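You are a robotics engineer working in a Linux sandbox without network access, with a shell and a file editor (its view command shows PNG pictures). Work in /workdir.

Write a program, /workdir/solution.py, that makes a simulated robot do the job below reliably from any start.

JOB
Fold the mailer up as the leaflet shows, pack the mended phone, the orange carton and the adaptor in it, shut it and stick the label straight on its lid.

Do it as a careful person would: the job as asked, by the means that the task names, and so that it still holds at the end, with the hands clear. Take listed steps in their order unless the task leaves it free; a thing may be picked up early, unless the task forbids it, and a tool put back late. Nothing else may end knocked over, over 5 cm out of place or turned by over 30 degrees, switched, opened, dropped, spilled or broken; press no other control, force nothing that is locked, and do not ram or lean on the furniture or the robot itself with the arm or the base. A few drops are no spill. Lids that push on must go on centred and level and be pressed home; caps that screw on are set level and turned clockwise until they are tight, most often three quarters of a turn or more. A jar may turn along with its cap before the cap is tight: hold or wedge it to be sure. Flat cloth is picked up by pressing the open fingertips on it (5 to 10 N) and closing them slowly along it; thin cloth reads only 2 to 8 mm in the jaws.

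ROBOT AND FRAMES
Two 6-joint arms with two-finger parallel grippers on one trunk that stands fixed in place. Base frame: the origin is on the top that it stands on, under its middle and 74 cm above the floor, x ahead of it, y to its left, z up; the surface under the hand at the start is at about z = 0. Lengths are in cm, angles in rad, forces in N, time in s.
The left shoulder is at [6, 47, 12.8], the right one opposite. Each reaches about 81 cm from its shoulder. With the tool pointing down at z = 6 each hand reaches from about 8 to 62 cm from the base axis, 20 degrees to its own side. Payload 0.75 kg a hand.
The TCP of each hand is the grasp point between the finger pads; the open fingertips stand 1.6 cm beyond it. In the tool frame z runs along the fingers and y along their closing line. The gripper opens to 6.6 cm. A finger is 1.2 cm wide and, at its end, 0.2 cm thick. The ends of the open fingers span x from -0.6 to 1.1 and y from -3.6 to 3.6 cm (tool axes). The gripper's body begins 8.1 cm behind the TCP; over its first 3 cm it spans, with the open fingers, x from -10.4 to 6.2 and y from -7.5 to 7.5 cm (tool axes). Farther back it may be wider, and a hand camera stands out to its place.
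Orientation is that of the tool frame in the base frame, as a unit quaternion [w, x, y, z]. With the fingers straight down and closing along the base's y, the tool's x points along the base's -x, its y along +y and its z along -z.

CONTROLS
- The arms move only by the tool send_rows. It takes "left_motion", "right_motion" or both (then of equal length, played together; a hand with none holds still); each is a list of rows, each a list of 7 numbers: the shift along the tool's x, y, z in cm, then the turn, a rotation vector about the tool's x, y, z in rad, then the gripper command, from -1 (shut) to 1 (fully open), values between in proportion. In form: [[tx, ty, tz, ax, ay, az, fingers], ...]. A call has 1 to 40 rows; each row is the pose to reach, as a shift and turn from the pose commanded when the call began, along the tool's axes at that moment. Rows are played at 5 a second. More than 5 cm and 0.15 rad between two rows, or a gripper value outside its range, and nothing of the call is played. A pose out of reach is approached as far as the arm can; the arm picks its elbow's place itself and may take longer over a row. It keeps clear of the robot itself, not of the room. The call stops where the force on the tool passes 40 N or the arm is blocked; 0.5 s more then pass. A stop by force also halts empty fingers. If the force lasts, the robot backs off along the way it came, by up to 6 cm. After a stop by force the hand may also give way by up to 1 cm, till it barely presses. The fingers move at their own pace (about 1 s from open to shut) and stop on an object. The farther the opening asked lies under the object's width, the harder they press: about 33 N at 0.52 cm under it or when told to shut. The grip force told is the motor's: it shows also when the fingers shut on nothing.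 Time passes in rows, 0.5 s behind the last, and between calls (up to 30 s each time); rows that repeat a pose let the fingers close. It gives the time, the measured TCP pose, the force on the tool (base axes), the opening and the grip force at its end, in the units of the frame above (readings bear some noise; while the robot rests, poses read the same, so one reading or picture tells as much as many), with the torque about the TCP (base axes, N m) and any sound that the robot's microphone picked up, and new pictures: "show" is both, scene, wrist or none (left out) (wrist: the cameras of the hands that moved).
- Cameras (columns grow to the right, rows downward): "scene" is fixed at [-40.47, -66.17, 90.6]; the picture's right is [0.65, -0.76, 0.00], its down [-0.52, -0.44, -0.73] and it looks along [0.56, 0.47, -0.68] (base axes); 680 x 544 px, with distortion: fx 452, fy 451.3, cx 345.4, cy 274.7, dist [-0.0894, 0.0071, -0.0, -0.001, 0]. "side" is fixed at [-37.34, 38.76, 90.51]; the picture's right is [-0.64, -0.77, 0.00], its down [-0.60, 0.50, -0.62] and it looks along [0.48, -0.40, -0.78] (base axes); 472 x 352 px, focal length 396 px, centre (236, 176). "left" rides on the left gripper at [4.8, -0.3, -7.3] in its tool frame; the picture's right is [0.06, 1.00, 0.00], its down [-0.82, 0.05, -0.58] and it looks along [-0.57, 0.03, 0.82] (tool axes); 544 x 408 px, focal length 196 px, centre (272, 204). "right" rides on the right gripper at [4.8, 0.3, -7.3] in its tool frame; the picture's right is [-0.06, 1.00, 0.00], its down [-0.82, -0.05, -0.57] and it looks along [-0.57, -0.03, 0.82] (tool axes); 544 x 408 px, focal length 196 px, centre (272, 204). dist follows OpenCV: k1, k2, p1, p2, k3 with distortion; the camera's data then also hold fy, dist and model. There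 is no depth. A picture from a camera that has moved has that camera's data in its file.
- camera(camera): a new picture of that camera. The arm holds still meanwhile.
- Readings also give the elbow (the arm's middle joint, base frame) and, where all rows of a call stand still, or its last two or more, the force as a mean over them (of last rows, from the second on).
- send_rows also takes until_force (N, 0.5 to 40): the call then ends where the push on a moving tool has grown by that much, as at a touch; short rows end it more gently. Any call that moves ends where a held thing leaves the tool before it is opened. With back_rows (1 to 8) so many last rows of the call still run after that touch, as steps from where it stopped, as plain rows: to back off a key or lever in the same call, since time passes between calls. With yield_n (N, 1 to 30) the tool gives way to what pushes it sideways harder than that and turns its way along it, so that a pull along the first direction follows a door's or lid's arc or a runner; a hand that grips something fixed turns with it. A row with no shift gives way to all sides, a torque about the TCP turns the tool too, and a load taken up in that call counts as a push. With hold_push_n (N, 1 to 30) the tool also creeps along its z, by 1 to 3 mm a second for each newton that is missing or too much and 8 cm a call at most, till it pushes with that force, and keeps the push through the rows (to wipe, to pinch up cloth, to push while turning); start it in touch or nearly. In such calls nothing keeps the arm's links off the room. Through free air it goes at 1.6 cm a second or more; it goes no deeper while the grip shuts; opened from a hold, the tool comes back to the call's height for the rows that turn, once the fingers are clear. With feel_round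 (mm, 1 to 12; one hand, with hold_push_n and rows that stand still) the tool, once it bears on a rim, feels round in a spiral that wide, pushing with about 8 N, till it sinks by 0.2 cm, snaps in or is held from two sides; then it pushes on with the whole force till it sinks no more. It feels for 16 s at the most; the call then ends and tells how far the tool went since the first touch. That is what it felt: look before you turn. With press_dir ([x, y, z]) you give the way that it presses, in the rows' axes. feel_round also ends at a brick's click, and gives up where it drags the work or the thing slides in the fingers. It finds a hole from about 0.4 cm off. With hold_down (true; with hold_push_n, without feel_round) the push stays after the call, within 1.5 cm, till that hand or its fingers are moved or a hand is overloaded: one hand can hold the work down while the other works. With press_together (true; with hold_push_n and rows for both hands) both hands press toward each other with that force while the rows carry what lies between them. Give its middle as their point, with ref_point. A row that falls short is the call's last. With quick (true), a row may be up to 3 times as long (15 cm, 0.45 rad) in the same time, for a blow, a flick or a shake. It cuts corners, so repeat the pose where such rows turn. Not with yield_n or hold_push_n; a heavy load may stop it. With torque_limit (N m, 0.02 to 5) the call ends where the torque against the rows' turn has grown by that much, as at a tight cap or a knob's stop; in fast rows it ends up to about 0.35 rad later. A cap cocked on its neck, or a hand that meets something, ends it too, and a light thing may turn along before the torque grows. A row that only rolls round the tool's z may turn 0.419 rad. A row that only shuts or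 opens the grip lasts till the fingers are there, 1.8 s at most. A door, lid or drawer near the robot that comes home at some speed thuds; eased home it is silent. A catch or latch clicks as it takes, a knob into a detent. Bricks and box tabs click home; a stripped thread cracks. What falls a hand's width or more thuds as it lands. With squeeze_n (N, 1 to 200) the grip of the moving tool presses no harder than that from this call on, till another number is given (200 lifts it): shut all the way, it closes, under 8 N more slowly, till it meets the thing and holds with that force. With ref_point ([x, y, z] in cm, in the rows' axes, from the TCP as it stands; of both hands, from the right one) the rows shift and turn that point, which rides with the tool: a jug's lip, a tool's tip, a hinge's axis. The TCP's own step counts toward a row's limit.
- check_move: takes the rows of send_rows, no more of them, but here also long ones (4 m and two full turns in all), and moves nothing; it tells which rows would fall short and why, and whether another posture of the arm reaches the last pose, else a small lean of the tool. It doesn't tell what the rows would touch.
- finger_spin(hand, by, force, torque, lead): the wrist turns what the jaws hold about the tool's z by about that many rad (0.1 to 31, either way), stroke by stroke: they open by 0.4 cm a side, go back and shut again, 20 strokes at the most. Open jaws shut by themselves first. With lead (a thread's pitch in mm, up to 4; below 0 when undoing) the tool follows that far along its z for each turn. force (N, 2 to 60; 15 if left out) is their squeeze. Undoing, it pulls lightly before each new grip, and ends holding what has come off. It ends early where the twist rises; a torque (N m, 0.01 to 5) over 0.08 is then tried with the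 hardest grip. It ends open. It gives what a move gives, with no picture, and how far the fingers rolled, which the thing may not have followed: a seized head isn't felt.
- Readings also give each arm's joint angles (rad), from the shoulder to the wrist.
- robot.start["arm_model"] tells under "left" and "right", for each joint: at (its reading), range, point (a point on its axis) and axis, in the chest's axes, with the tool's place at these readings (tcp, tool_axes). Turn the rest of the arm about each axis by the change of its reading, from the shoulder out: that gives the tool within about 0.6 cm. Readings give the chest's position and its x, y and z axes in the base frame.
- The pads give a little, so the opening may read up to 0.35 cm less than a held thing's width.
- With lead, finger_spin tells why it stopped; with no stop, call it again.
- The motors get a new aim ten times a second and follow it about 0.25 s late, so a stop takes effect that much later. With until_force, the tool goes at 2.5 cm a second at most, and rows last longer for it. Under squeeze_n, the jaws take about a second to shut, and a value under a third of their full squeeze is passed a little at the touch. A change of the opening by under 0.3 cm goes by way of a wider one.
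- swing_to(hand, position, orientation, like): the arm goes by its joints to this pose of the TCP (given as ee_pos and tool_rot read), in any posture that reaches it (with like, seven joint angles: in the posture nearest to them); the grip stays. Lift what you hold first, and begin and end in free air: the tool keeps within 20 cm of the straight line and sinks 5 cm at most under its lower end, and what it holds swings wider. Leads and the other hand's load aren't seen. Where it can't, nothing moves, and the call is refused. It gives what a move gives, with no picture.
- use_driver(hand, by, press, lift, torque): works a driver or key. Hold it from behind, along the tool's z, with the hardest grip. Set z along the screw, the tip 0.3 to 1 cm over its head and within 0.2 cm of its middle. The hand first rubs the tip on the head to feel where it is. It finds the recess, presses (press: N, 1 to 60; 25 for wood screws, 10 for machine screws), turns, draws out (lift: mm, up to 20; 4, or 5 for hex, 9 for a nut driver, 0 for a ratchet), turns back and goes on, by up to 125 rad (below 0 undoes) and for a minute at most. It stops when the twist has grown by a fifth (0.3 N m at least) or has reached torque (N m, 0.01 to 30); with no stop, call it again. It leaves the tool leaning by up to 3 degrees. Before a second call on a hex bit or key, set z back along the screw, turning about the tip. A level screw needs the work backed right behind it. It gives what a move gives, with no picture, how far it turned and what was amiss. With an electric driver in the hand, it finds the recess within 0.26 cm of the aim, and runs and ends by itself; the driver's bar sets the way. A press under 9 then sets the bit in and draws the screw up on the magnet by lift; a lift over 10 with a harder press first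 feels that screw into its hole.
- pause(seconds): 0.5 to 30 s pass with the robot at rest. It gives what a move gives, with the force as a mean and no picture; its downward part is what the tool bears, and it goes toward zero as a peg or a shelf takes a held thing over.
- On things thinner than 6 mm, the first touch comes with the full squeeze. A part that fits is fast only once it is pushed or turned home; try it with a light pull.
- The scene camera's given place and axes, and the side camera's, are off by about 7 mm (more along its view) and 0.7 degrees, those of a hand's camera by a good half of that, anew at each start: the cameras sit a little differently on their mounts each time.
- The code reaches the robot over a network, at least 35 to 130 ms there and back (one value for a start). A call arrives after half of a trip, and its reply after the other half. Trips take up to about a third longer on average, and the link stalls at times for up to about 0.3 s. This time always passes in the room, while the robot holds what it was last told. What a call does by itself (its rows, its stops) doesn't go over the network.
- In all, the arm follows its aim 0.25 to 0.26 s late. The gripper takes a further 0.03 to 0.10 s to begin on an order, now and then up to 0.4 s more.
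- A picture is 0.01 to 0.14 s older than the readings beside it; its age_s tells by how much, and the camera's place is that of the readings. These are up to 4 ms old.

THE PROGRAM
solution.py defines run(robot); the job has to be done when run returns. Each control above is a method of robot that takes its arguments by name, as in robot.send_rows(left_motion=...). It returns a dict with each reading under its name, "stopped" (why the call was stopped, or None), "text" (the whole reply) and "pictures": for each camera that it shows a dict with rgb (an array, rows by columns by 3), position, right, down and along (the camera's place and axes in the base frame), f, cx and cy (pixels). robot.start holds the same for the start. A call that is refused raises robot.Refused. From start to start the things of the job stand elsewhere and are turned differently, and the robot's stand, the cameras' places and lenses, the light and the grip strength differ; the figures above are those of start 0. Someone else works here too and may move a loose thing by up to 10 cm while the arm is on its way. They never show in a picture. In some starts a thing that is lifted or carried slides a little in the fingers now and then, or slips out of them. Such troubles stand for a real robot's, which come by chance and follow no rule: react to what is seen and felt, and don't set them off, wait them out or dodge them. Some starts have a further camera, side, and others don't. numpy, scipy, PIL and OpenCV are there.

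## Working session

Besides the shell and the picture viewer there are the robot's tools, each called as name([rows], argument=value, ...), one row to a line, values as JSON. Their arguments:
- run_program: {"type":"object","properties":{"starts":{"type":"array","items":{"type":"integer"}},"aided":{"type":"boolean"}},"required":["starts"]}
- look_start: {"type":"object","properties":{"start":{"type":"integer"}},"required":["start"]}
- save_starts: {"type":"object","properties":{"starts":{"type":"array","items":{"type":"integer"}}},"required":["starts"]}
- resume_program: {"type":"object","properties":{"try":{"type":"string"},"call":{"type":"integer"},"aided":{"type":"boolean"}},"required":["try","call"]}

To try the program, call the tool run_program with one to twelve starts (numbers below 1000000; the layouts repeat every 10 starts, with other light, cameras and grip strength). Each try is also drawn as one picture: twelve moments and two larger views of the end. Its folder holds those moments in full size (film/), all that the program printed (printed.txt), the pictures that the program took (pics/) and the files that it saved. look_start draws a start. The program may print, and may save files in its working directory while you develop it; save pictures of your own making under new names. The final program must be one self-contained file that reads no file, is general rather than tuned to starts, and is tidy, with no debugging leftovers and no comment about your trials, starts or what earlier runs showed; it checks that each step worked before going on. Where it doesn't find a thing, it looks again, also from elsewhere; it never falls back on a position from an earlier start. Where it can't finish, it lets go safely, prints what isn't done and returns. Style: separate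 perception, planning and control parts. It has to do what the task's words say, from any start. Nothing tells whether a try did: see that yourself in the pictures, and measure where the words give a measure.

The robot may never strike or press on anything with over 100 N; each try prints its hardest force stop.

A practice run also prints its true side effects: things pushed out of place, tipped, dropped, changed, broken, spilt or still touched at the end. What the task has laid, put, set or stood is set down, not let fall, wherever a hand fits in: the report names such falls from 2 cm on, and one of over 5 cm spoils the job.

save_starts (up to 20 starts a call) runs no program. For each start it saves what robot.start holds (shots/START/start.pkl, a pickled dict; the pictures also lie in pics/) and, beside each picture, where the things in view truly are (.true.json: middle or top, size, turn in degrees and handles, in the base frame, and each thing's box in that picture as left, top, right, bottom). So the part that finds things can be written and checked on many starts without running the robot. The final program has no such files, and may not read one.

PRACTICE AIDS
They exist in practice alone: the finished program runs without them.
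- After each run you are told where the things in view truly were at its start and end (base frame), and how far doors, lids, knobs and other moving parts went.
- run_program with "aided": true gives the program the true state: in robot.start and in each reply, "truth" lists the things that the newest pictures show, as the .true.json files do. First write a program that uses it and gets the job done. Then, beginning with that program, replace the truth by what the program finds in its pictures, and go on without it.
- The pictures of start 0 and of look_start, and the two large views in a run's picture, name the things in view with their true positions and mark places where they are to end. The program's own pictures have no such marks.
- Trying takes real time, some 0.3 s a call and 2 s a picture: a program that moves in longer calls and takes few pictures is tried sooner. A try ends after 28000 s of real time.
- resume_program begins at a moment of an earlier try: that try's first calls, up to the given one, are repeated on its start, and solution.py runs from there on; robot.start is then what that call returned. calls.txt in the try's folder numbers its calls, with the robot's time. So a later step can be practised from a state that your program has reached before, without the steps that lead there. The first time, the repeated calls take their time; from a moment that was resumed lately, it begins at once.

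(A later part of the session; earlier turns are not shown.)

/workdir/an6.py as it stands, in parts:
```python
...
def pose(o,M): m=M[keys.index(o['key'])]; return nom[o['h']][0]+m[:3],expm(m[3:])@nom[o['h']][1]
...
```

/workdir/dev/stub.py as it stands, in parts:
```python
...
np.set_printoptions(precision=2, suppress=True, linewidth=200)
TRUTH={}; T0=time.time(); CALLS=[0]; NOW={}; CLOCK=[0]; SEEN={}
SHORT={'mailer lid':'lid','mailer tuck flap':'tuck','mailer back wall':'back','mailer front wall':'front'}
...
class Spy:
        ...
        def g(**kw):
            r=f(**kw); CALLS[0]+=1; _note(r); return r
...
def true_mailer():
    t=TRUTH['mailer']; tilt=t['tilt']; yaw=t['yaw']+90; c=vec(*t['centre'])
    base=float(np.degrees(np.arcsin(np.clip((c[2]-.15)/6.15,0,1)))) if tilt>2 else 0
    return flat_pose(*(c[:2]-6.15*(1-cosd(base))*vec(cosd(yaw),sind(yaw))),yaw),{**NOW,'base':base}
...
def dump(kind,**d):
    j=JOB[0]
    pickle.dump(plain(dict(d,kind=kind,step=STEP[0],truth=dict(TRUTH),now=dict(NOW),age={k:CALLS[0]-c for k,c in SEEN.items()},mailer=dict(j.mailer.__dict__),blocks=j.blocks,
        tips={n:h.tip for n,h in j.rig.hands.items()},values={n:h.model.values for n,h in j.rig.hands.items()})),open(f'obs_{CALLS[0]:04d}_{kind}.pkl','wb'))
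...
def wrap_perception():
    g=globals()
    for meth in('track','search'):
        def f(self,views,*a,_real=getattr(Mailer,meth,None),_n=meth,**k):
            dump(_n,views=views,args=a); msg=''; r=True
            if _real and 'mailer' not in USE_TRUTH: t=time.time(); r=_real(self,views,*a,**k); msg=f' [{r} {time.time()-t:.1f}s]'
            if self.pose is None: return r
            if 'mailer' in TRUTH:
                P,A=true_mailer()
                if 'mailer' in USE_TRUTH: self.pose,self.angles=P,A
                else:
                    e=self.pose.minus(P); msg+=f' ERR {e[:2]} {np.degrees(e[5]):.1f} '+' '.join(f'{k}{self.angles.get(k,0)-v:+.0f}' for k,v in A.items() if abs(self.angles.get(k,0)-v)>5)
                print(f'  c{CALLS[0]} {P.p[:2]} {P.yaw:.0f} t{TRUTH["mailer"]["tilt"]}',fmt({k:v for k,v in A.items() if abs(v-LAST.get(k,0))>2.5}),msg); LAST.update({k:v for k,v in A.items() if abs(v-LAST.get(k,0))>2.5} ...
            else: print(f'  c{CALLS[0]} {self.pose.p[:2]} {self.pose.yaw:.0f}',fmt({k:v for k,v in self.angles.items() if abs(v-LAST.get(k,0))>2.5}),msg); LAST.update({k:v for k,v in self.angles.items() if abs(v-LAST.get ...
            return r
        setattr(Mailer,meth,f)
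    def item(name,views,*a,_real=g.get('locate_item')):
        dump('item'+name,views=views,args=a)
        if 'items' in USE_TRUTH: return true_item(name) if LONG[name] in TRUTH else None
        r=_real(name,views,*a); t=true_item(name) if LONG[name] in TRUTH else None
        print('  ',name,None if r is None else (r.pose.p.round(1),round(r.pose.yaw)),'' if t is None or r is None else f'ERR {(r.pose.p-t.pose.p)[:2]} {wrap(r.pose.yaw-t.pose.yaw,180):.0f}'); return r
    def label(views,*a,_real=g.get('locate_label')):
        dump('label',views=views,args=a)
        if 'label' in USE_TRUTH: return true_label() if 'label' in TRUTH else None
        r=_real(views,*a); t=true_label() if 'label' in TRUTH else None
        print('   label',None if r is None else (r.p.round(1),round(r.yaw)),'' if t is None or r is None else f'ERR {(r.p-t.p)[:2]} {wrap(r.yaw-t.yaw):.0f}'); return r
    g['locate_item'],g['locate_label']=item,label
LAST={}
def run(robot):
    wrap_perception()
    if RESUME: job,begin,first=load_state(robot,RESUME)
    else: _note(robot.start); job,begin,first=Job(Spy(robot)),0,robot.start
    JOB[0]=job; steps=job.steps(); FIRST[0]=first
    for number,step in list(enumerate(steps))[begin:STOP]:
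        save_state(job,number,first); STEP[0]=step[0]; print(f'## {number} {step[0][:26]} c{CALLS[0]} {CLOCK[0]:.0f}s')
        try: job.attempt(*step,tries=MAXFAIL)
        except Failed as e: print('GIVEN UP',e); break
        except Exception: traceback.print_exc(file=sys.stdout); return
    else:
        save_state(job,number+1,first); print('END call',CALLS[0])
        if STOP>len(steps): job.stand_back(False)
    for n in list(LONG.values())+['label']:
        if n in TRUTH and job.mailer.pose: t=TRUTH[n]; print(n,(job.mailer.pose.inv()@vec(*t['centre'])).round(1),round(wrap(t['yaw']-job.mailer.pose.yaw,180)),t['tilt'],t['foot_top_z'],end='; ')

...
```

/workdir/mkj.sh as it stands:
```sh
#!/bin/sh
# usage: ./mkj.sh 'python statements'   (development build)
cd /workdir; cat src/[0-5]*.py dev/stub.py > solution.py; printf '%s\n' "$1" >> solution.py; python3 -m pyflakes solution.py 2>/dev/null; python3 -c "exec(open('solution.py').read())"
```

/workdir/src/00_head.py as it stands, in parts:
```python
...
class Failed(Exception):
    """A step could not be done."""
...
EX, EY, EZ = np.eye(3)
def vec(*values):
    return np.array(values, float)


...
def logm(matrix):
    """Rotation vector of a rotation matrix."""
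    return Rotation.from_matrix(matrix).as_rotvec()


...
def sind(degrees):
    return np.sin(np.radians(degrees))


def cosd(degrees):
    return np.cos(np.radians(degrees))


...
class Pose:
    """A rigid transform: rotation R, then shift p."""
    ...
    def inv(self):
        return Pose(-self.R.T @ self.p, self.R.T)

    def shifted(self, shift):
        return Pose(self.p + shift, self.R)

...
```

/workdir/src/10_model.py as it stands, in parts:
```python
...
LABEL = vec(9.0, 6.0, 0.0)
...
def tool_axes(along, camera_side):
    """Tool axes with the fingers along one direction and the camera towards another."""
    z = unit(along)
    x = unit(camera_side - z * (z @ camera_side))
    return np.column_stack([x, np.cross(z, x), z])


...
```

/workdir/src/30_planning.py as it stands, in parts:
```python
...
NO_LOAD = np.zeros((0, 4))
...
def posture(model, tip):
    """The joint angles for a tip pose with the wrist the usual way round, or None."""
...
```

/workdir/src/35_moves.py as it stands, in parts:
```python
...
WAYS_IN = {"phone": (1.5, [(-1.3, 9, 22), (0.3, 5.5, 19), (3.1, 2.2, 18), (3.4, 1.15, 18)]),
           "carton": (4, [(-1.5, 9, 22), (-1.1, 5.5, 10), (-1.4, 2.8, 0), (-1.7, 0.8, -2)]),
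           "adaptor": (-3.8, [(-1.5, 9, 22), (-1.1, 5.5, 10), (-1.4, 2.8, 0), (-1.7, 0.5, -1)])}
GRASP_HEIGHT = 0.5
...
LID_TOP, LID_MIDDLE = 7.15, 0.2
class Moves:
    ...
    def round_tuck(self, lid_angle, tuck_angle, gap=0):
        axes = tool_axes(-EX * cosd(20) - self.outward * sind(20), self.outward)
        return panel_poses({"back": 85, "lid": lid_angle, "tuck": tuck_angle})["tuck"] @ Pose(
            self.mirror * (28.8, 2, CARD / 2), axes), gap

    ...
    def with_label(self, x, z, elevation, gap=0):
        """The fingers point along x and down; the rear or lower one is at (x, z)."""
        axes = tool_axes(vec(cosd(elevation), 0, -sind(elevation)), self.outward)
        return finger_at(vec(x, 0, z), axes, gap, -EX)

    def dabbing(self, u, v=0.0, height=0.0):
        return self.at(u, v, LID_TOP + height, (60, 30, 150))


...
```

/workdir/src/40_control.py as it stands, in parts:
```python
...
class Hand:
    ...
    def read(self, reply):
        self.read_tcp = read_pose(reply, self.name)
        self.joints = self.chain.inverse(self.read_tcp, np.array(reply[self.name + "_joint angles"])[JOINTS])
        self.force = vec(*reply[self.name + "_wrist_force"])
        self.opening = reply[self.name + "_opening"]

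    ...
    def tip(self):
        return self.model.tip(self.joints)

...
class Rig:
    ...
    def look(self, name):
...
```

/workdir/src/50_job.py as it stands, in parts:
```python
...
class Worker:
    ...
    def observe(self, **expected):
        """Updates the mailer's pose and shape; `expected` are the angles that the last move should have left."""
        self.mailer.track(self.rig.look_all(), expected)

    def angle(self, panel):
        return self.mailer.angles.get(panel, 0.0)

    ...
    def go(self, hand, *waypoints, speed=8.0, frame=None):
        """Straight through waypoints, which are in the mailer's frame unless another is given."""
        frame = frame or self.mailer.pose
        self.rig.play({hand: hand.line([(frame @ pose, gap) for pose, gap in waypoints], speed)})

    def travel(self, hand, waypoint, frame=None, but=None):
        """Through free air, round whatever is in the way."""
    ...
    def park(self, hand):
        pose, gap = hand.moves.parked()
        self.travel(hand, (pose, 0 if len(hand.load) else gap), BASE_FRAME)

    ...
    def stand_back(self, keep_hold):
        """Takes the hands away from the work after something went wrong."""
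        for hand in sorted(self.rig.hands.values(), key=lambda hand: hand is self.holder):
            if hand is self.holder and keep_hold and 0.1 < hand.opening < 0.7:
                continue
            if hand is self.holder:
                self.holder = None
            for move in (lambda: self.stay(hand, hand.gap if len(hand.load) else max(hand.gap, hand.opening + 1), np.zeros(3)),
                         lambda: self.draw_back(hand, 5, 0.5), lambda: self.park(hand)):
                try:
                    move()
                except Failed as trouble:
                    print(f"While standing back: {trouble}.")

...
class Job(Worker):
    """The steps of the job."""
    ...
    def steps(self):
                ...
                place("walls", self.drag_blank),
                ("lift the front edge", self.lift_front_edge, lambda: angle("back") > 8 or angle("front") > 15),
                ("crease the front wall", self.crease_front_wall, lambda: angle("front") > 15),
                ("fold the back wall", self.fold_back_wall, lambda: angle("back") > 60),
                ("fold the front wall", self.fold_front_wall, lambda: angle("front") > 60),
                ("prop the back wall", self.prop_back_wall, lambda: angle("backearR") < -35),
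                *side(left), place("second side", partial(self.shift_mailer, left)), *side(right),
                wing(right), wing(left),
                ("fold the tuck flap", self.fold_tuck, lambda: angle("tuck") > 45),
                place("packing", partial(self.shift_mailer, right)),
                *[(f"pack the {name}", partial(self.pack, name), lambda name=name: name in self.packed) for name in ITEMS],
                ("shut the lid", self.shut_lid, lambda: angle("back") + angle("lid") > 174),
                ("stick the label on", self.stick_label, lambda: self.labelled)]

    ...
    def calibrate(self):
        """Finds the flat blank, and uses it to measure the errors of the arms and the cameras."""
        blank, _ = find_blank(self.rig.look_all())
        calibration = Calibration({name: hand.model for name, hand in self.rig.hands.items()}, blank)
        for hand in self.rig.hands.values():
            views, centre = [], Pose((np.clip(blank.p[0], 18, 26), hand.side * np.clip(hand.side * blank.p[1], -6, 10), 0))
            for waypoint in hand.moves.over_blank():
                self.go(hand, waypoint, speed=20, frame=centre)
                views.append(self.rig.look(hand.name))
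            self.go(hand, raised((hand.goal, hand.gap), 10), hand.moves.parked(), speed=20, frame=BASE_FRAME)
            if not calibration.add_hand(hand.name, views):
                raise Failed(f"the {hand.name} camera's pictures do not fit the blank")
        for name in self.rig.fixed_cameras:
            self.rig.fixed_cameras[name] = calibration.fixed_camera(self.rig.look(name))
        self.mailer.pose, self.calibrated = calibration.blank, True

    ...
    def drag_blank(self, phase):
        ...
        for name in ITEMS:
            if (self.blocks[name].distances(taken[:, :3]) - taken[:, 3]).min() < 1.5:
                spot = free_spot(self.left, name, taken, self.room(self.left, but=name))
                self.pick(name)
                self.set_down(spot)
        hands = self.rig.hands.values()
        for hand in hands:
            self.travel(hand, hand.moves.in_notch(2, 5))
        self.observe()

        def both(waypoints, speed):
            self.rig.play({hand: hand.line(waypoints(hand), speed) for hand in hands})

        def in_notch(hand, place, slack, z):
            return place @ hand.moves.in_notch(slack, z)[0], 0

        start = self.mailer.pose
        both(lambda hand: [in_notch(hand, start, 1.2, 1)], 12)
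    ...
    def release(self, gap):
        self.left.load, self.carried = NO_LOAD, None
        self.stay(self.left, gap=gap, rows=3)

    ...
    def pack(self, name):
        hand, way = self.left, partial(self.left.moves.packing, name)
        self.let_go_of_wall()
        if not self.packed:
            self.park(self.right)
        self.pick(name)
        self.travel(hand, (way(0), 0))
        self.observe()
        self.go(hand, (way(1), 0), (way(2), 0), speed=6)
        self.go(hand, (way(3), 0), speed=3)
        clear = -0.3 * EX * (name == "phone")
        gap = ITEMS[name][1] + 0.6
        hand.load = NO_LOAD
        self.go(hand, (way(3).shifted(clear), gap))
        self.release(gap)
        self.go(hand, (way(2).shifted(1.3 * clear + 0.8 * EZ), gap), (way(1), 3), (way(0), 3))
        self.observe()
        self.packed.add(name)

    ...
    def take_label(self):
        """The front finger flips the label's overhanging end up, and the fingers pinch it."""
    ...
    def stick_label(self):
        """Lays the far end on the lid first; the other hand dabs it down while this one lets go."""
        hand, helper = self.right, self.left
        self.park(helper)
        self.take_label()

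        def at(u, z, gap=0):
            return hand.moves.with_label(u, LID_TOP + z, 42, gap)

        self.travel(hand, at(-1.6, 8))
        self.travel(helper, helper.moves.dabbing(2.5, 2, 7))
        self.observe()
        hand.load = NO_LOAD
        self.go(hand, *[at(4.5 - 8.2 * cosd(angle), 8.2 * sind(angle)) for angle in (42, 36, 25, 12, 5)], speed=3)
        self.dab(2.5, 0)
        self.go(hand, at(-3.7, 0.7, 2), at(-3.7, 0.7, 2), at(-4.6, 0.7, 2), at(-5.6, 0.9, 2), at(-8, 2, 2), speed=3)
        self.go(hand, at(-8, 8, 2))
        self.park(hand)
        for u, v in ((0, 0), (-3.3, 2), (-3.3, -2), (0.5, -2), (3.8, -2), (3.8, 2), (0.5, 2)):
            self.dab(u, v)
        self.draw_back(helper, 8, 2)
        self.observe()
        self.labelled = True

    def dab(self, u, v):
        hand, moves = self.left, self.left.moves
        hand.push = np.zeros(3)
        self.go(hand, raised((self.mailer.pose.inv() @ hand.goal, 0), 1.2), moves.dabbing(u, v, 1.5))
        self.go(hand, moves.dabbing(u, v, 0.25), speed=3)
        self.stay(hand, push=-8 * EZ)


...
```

```bash
cd /workdir; python3 - <<'E'
import re
p='src/35_moves.py'; s=open(p).read()
s=s.replace("axes = tool_axes(-EX * cosd(20) - self.outward * sind(20), self.outward)","axes = tool_axes(-EX * cosd(30) - self.outward * sind(30), self.outward)")
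s=s.replace("(-1.4, 2.8, 0), (-1.7, 0.8, -2)]","(-1.5, 2.8, -2), (-1.9, 0.8, -4)]").replace('"adaptor": (-3.8, [(-1.5, 9, 22), (-1.1, 5.5, 10), (-1.4, 2.8, 0), (-1.7, 0.5, -1)])','"adaptor": (-3.8, [(-1.5, 9, 22), (-1.1, 5.5, 10), (-1.5, 2.8, 0), (-1.9, 0.5, -1)])')
open(p,'w').write(s)
p='src/50_job.py'; s=open(p).read()
old=s[s.index('        clear = -0.3 * EX'):s.index('        self.observe()\n        self.packed.add')]
s=s.replace(old,'''        gap = hand.opening + 0.65
        self.release(gap)
        self.go(hand, (way(3).shifted(2 * EZ), gap), speed=5)
        self.go(hand, (way(1), 3), (way(0), 3))
''')
s=s.replace('lambda: angle("tuck") > 45','lambda: angle("tuck") > 49')
s=s.replace('''                self.go(hand, waypoint, speed=20, frame=centre)
''','''                shifts = (centre.shifted(k * hand.moves.outward) for k in range(0, 30, 2))
                self.go(hand, waypoint, speed=20, frame=next(
                    (frame for frame in shifts if posture(hand.model, frame @ waypoint[0]) is not None), centre))
''')
open(p,'w').write(s)
p='dev/stub.py'; s=open(p).read()
s+='''
def _release(self,gap,_r=Job.release):
    P=true_mailer()[0] if 'mailer' in TRUTH else self.mailer.pose
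    if DBG: self.rig.look('scene'); P=true_mailer()[0]; print('   release tip',(P.inv()@self.left.tip).p,'goal',(self.mailer.pose.inv()@self.left.goal).p,'box moved',(self.mailer.pose.inv()@P).p)
    _r(self,gap)
Job.release=_release; DBG=False
'''
open(p,'w').write(s)
E
./mkj.sh "RESUME='095_start2/state_16.pkl'; DBG=True"
```

```text
(no output)
```

resume_program(try="095_start2", call=410, aided=true)

```text
start 2: the program ran to its end; ended at 720 s after 162 calls; force stops 0; side effects: none; picture: runs/097_start2/film.png
truly, at the start (base frame, cm): mailer middle [19.9, -4.8, 0.2], turned -102.0 degrees; mended phone middle [6.2, 21.9, 0.8], turned -108.0 degrees; mailer inside top [20.3, -4.9, 0.3], turned -102.0 degrees; orange carton middle [6.2, 33.3, 0.8], turned -110.0 degrees; adaptor middle [27.7, 23.9, 1.1], turned -108.0 degrees; label middle [24.0, -46.6, 7.5], turned -78.0 degrees; mailer lid middle [38.7, -8.9, 0.2], turned to -0.0 degrees (shut 90.0, open 0.0); mailer back wall middle [29.4, -6.9, 0.2], turned to -0.0 degrees (shut 90.0, open 0.0); mailer right lid wing middle [36.2, -20.5, 0.2], turned to 0.0 degrees (shut 90.0, open 0.0); mailer right back ear middle [26.6, -19.3, 0.2], turned to 0.0 degrees (shut 90.0, open 0.0); mailer tuck flap middle [47.7, -10.9, 0.2], turned to -0.0 degrees (shut 90.0, open 0.0); mailer left lid wing middle [41.3, 2.6, 0.2], turned to 0.0 degrees (shut 90.0, open 0.0); mailer left inner wall middle [24.6, 16.3, 0.2], turned to 0.0 degrees (shut 90.0, open 0.0); mailer right outer wall middle [17.0, -18.4, 0.2], turned to 0.0 degrees (shut 90.0, open 0.0); mailer left back ear middle [32.0, 5.6, 0.2], turned to 0.0 degrees (shut 90.0, open 0.0); mailer left wall top middle [23.7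, 12.5, 0.2], turned to 0.0 degrees (shut 90.0, open 0.0)
truly, at the end (base frame, cm): mailer middle [28.2, 2.4, 0.2], turned -90.0 degrees; label middle [26.5, 2.2, 7.1], turned -90.0 degrees; mailer left wall top middle [28.2, 12.4, 7.3], turned to 86.2 degrees (shut 90.0, open 0.0); label feeder middle [27.7, -45.8, 3.8], turned -78.0 degrees; mailer left outer wall middle [28.2, 12.7, 3.7], turned to 89.6 degrees (shut 90.0, open 0.0); mailer left inner wall middle [28.2, 12.0, 3.8], turned to 93.3 degrees (shut 90.0, open 0.0); mailer left lid wing middle [28.9, 11.1, 4.4], turned to 99.5 degrees (shut 90.0, open 0.0); mailer right wall top middle [28.2, -7.6, 7.3], turned to 87.1 degrees (shut 90.0, open 0.0); mailer right outer wall middle [28.2, -8.0, 3.7], turned to 89.6 degrees (shut 90.0, open 0.0); mailer right front ear middle [24.5, -7.6, 3.8], turned to 89.5 degrees (shut 90.0, open 0.0); mailer right inner wall middle [28.2, -7.3, 3.8], turned to 92.3 degrees (shut 90.0, open 0.0); mailer lid middle [28.8, 2.4, 7.0], turned to 95.6 degrees (shut 90.0, open 0.0); leaflet middle [49.4, -51.1, 13.3], turned -83.0 degrees; mailer tuck flap middle [22.6, 2.4, 3.6], turned to 83.5 degrees (shut 90.0, open 0.0); mailer front wall middle [21.7, 2.4, 3.7], turned to 84.1 degrees (shut 90.0, open 0.0); mailer back wall middle [34.6, 2.4, 3.7], turned to 86.6 degrees (shut 90.0, open 0.0)
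truly, parts that move: mailer lid turns from 90 (shut) to 0 (open) degrees: -0 at the start, -1.5 to 95.6 on the way, 95.6 at the end; mailer back wall turns from 90 (shut) to 0 (open) degrees: -0 at the start, -0 to 86.6 on the way, 86.6 at the end; mailer right lid wing turns from 90 (shut) to 0 (open) degrees: 0 at the start, 0 to 103 on the way, 99.4 at the end; mailer right back ear turns from 90 (shut) to 0 (open) degrees: 0 at the start, 0 to 89.7 on the way, 89.6 at the end; mailer tuck flap turns from 90 (shut) to 0 (open) degrees: -0 at the start, -0 to 114.4 on the way, 83.5 at the end; mailer left lid wing turns from 90 (shut) to 0 (open) degrees: 0 at the start, 0 to 100 on the way, 99.5 at the end; mailer left inner wall turns from 90 (shut) to 0 (open) degrees: 0 at the start, 0 to 93.3 on the way, 93.3 at the end; mailer right outer wall turns from 90 (shut) to 0 (open) degrees: 0 at the start, 0 to 89.6 on the way, 89.6 at the end
## 16 fold the tuck flap c410 0s
  c416 [24.3  5.4] -4 t2 back=84 wingR=100 backearR=90 wingL=100 innerL=92 outerR=90 backearL=90 topL=87 topR=88 innerR=92 outerL=90 front=90 frontearL=90 frontearR=90 
  c424 [24.3  5.3] -3 t0 lid=6 tuck=66 
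## 17 bring the mailer to its pl c424 526s
  c431 [24.2  5.3] -3 t0  
  c436 [28.2  2. ] 0 t0  
## 18 pack the phone c436 535s
  c450 [28.2  2. ] 0 t0 tuck=59 
   release tip [2.85 1.28 1.74] goal [3.25 1.5  1.63] box moved [0.09 0.   0.  ]
  c460 [28.3  2. ] 0 t0 lid=3 
## 19 pack the carton c460 561s
  c477 [28.3  2. ] 0 t0  
   release tip [-2.12  3.75  1.34] goal [-1.87  4.    1.3 ] box moved [0. 0. 0.]
  c487 [28.3  2. ] 0 t0 tuck=49 
## 20 pack the adaptor c487 594s
  c497 [28.3  2. ] 0 t0  
   release tip [-1.91 -3.74  0.8 ] goal [-1.89 -3.8   1.  ] box moved [0. 0. 0.]
  c507 [28.4  2. ] 0 t0 front=84 
## 21 shut the lid c507 623s
  c512 [28.4  2. ] 0 t0  
  c521 [28.2  2.2] 0 t0 lid=96 tuck=84 
## 22 stick the label on c521 641s
  c533 [28.2  2.2] 0 t0  
  c566 [28.2  2.4] 0 t0  
END call 566
mended phone [3.7 1.2 1.1] 0 0 [0.3, 1.9]; orange carton [-1.7  3.8  1.1] -1 0 [0.3, 1.9]; adaptor [-1.5 -3.6  1.4] 0 0 [0.3, 2.4]; label [-1.7 -0.2  7.1] -90 2 [6.9, 7.3];
```

View /workdir/runs/097_start2/film.png

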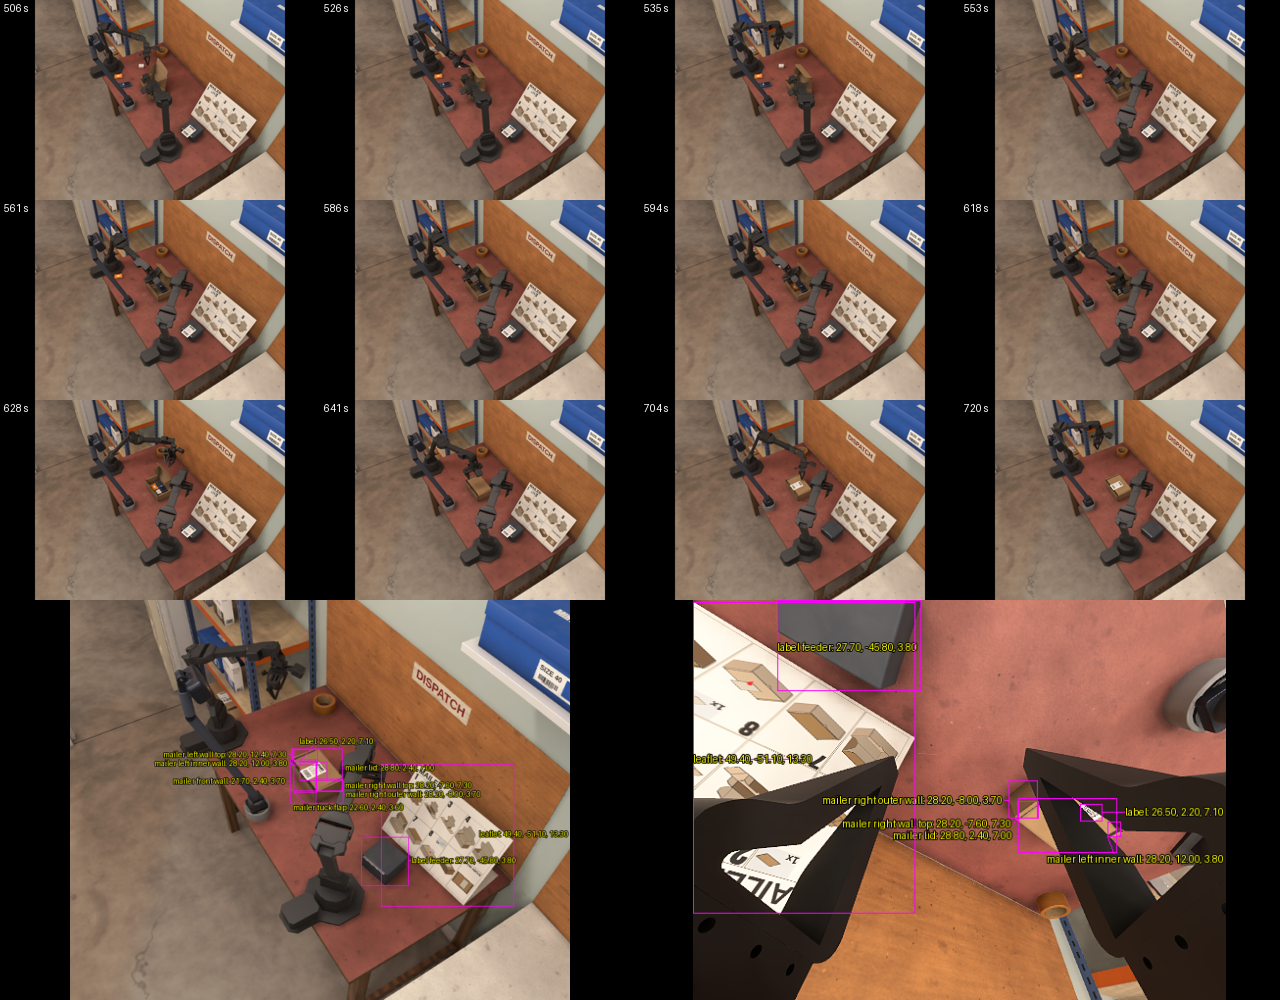

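```bash
cd /workdir; ls runs/097_start2 runs/097_start2/film pics | head -70; grep -i -l leaflet -r shots/2/pics | head
```

```text
pics:
a.png
b.png

runs/097_start2:
calls.txt
film
film.png
obs_0416_track.pkl
obs_0424_track.pkl
obs_0431_track.pkl
obs_0436_track.pkl
obs_0442_itemphone.pkl
obs_0450_track.pkl
obs_0460_track.pkl
obs_0467_itemcarton.pkl
obs_0469_itemcarton.pkl
obs_0477_track.pkl
obs_0487_track.pkl
obs_0489_itemadaptor.pkl
obs_0497_track.pkl
obs_0507_track.pkl
obs_0512_track.pkl
obs_0521_track.pkl
obs_0524_label.pkl
obs_0533_track.pkl
obs_0566_track.pkl
pics
printed.txt
solution.py
state_16.pkl
state_17.pkl
state_18.pkl
state_19.pkl
state_20.pkl
state_21.pkl
state_22.pkl
state_23.pkl

runs/097_start2/film:
00_506s.png
01_526s.png
02_535s.png
03_553s.png
04_561s.png
05_586s.png
06_594s.png
07_618s.png
08_628s.png
09_641s.png
10_704s.png
11_720s.png
```

```bash
cd /workdir; python3 - <<'E'
import pickle,cv2,numpy as np
ims=[]
for f,n in(('0524_label','right'),('0533_track','left'),('0533_track','right'),('0566_track','left')):
    d=pickle.load(open(f'runs/097_start2/obs_{f}.pkl','rb'))
    for v in d['views']:
        if v[1]['name']==n: ims.append(cv2.imdecode(v[1]['png'],1)[...,::-1])
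    print(f,d['truth']['label'],d['age']['label'],d['tips']['right'][1])
cv2.imwrite('pics/a.png',np.vstack([np.hstack(ims[:2]),np.hstack(ims[2:])]))
E
```

```text
0524_label {'name': 'label', 'centre': [24.0, -46.6, 7.5], 'size': [6.0, 9.0, 0.0], 'yaw': -78.0, 'tilt': 0, 'foot_top_z': [7.4, 7.6]} 0 [ 22.13783653 -46.87584401  13.19228602]
0533_track {'name': 'label', 'centre': [27.9, 2.3, 14.0], 'size': [6.0, 9.0, 0.0], 'yaw': -90.0, 'tilt': 48, 'foot_top_z': [10.7, 17.3]} 0 [26.44792384  2.47649494 15.10005601]
0533_track {'name': 'label', 'centre': [27.9, 2.3, 14.0], 'size': [6.0, 9.0, 0.0], 'yaw': -90.0, 'tilt': 48, 'foot_top_z': [10.7, 17.3]} 0 [26.44792384  2.47649494 15.10005601]
0566_track {'name': 'label', 'centre': [26.5, 2.2, 7.1], 'size': [6.0, 9.0, 0.0], 'yaw': -90.0, 'tilt': 2, 'foot_top_z': [6.9, 7.3]} 0 [ 25.78815735 -30.08703923  27.09839273]
```

View /workdir/pics/a.png

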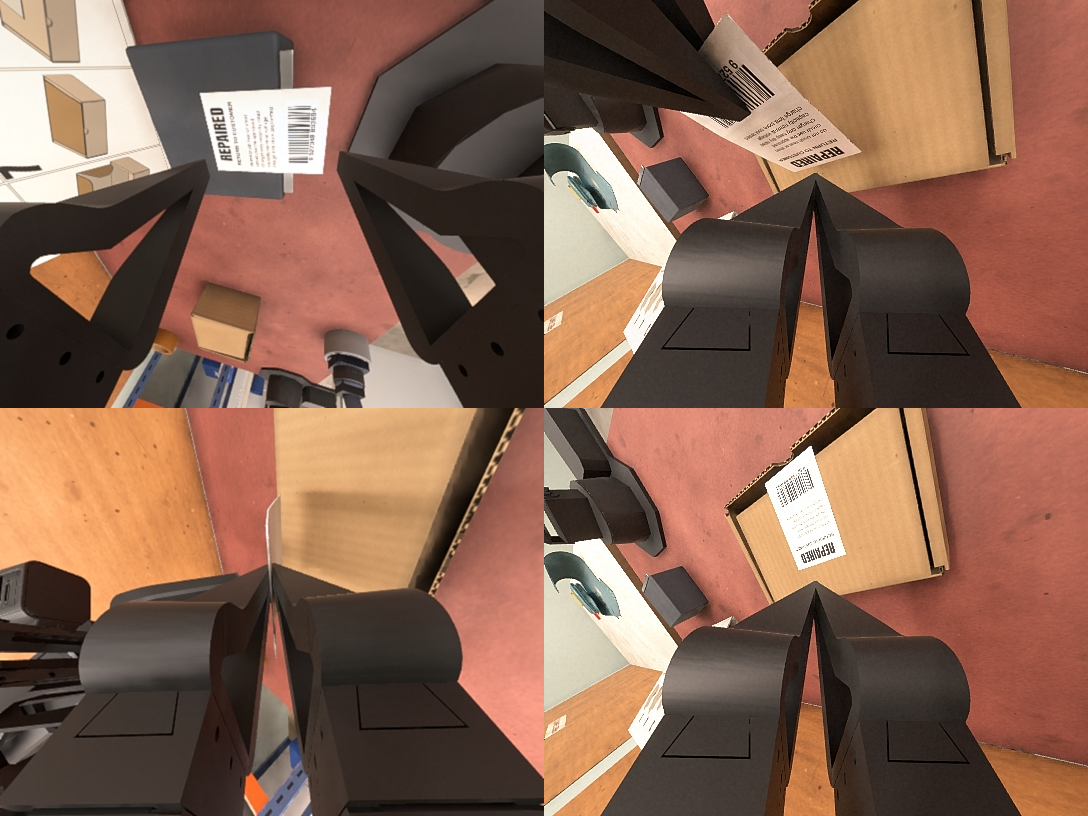

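```bash
cd /workdir; python3 - <<'E'
p='src/35_moves.py'; s=open(p).read()
s=s.replace('(-1.5, 2.8, 0), (-1.9, 0.5, -1)])','(-1.3, 2.8, -2), (-1.6, 0.5, -4)])')
open(p,'w').write(s)
p='src/50_job.py'; s=open(p).read()
old=s[s.index('        def at(u, z, gap=0):\n            return hand.moves.with_label'):s.index('        self.park(hand)\n        for u, v in')]
s=s.replace(old,'''        self.travel(hand, hand.moves.with_label(-1.6, LID_TOP + 8, 42))
        self.travel(helper, helper.moves.dabbing(2.5, 2, 7))
        self.observe()
        held = locate_held_label(self.rig.look(helper.name), hand.tip)
        if held is None:
            raise Failed("the label is not in the fingers")
        free, askew = held

        def at(angle, back=0.0, rise=0.0, gap=0):
            pose, _ = hand.moves.with_label(LID_MIDDLE + LABEL[0] / 2 - free * cosd(angle) - back,
                                            LID_TOP + max(free * sind(angle), 0.7) + rise, 42, gap)
            return pose @ askew.inv(), gap

        hand.load = NO_LOAD
        self.go(hand, at(42, rise=1), *map(at, (42, 36, 25, 12, 5)), speed=3)
        self.dab(3, 0)
        out = LABEL[0] - free
        self.go(hand, at(5, gap=2), at(5, gap=2), at(5, out, gap=2), at(5, out + 1, 0.2, 2), at(5, out + 3.5, 1.3, 2), speed=3)
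        self.go(hand, at(5, out + 3.5, 7, 2))
''')
s=s.replace("self.take_label()\n\n        self.travel","self.take_label()\n        self.travel")
open(p,'w').write(s)
p='dev/stub.py'; s=open(p).read()
s=s.replace("    g['locate_item'],g['locate_label']=item,label","""    def held(view,tip,_real=g.get('locate_held_label')):
        dump('held',views=[view],args=(tip,)); t=TRUTH.get('label'); T=None
        if t:
            c=tip.inv()@vec(*t['centre']); T=(c[2]+4.5,Pose((c[0],0,0)))
        if 'label' in USE_TRUTH: print('   held',T[0],T[1].p); return T if abs(c[1])<2 and 0<c[2]<5 else None
        r=_real(view,tip); print('   held',r and (r[0].round(1),r[1].p.round(1),np.degrees(logm(r[1].R)).round(0)),'TRUE',T and (T[0].round(1),T[1].p.round(1))); return r
    g['locate_item'],g['locate_label'],g['locate_held_label']=item,label,held""")
s=s.replace("TRUTH={}; T0","""_print=print; LOUD=False
def print(*a,**k):
    text=' '.join(map(str,a))
    with open('log.txt','a') as f: f.write(text+k.get('end','\\n'))
    if LOUD or not text.startswith(('  ','##')): _print(*a,**k)
TRUTH={}; T0""",1)
s=s.replace("traceback.print_exc(file=sys.stdout)","print(traceback.format_exc())")
open(p,'w').write(s)
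E
./mkj.sh "MAXFAIL=3"
```

```text
(no output)
```

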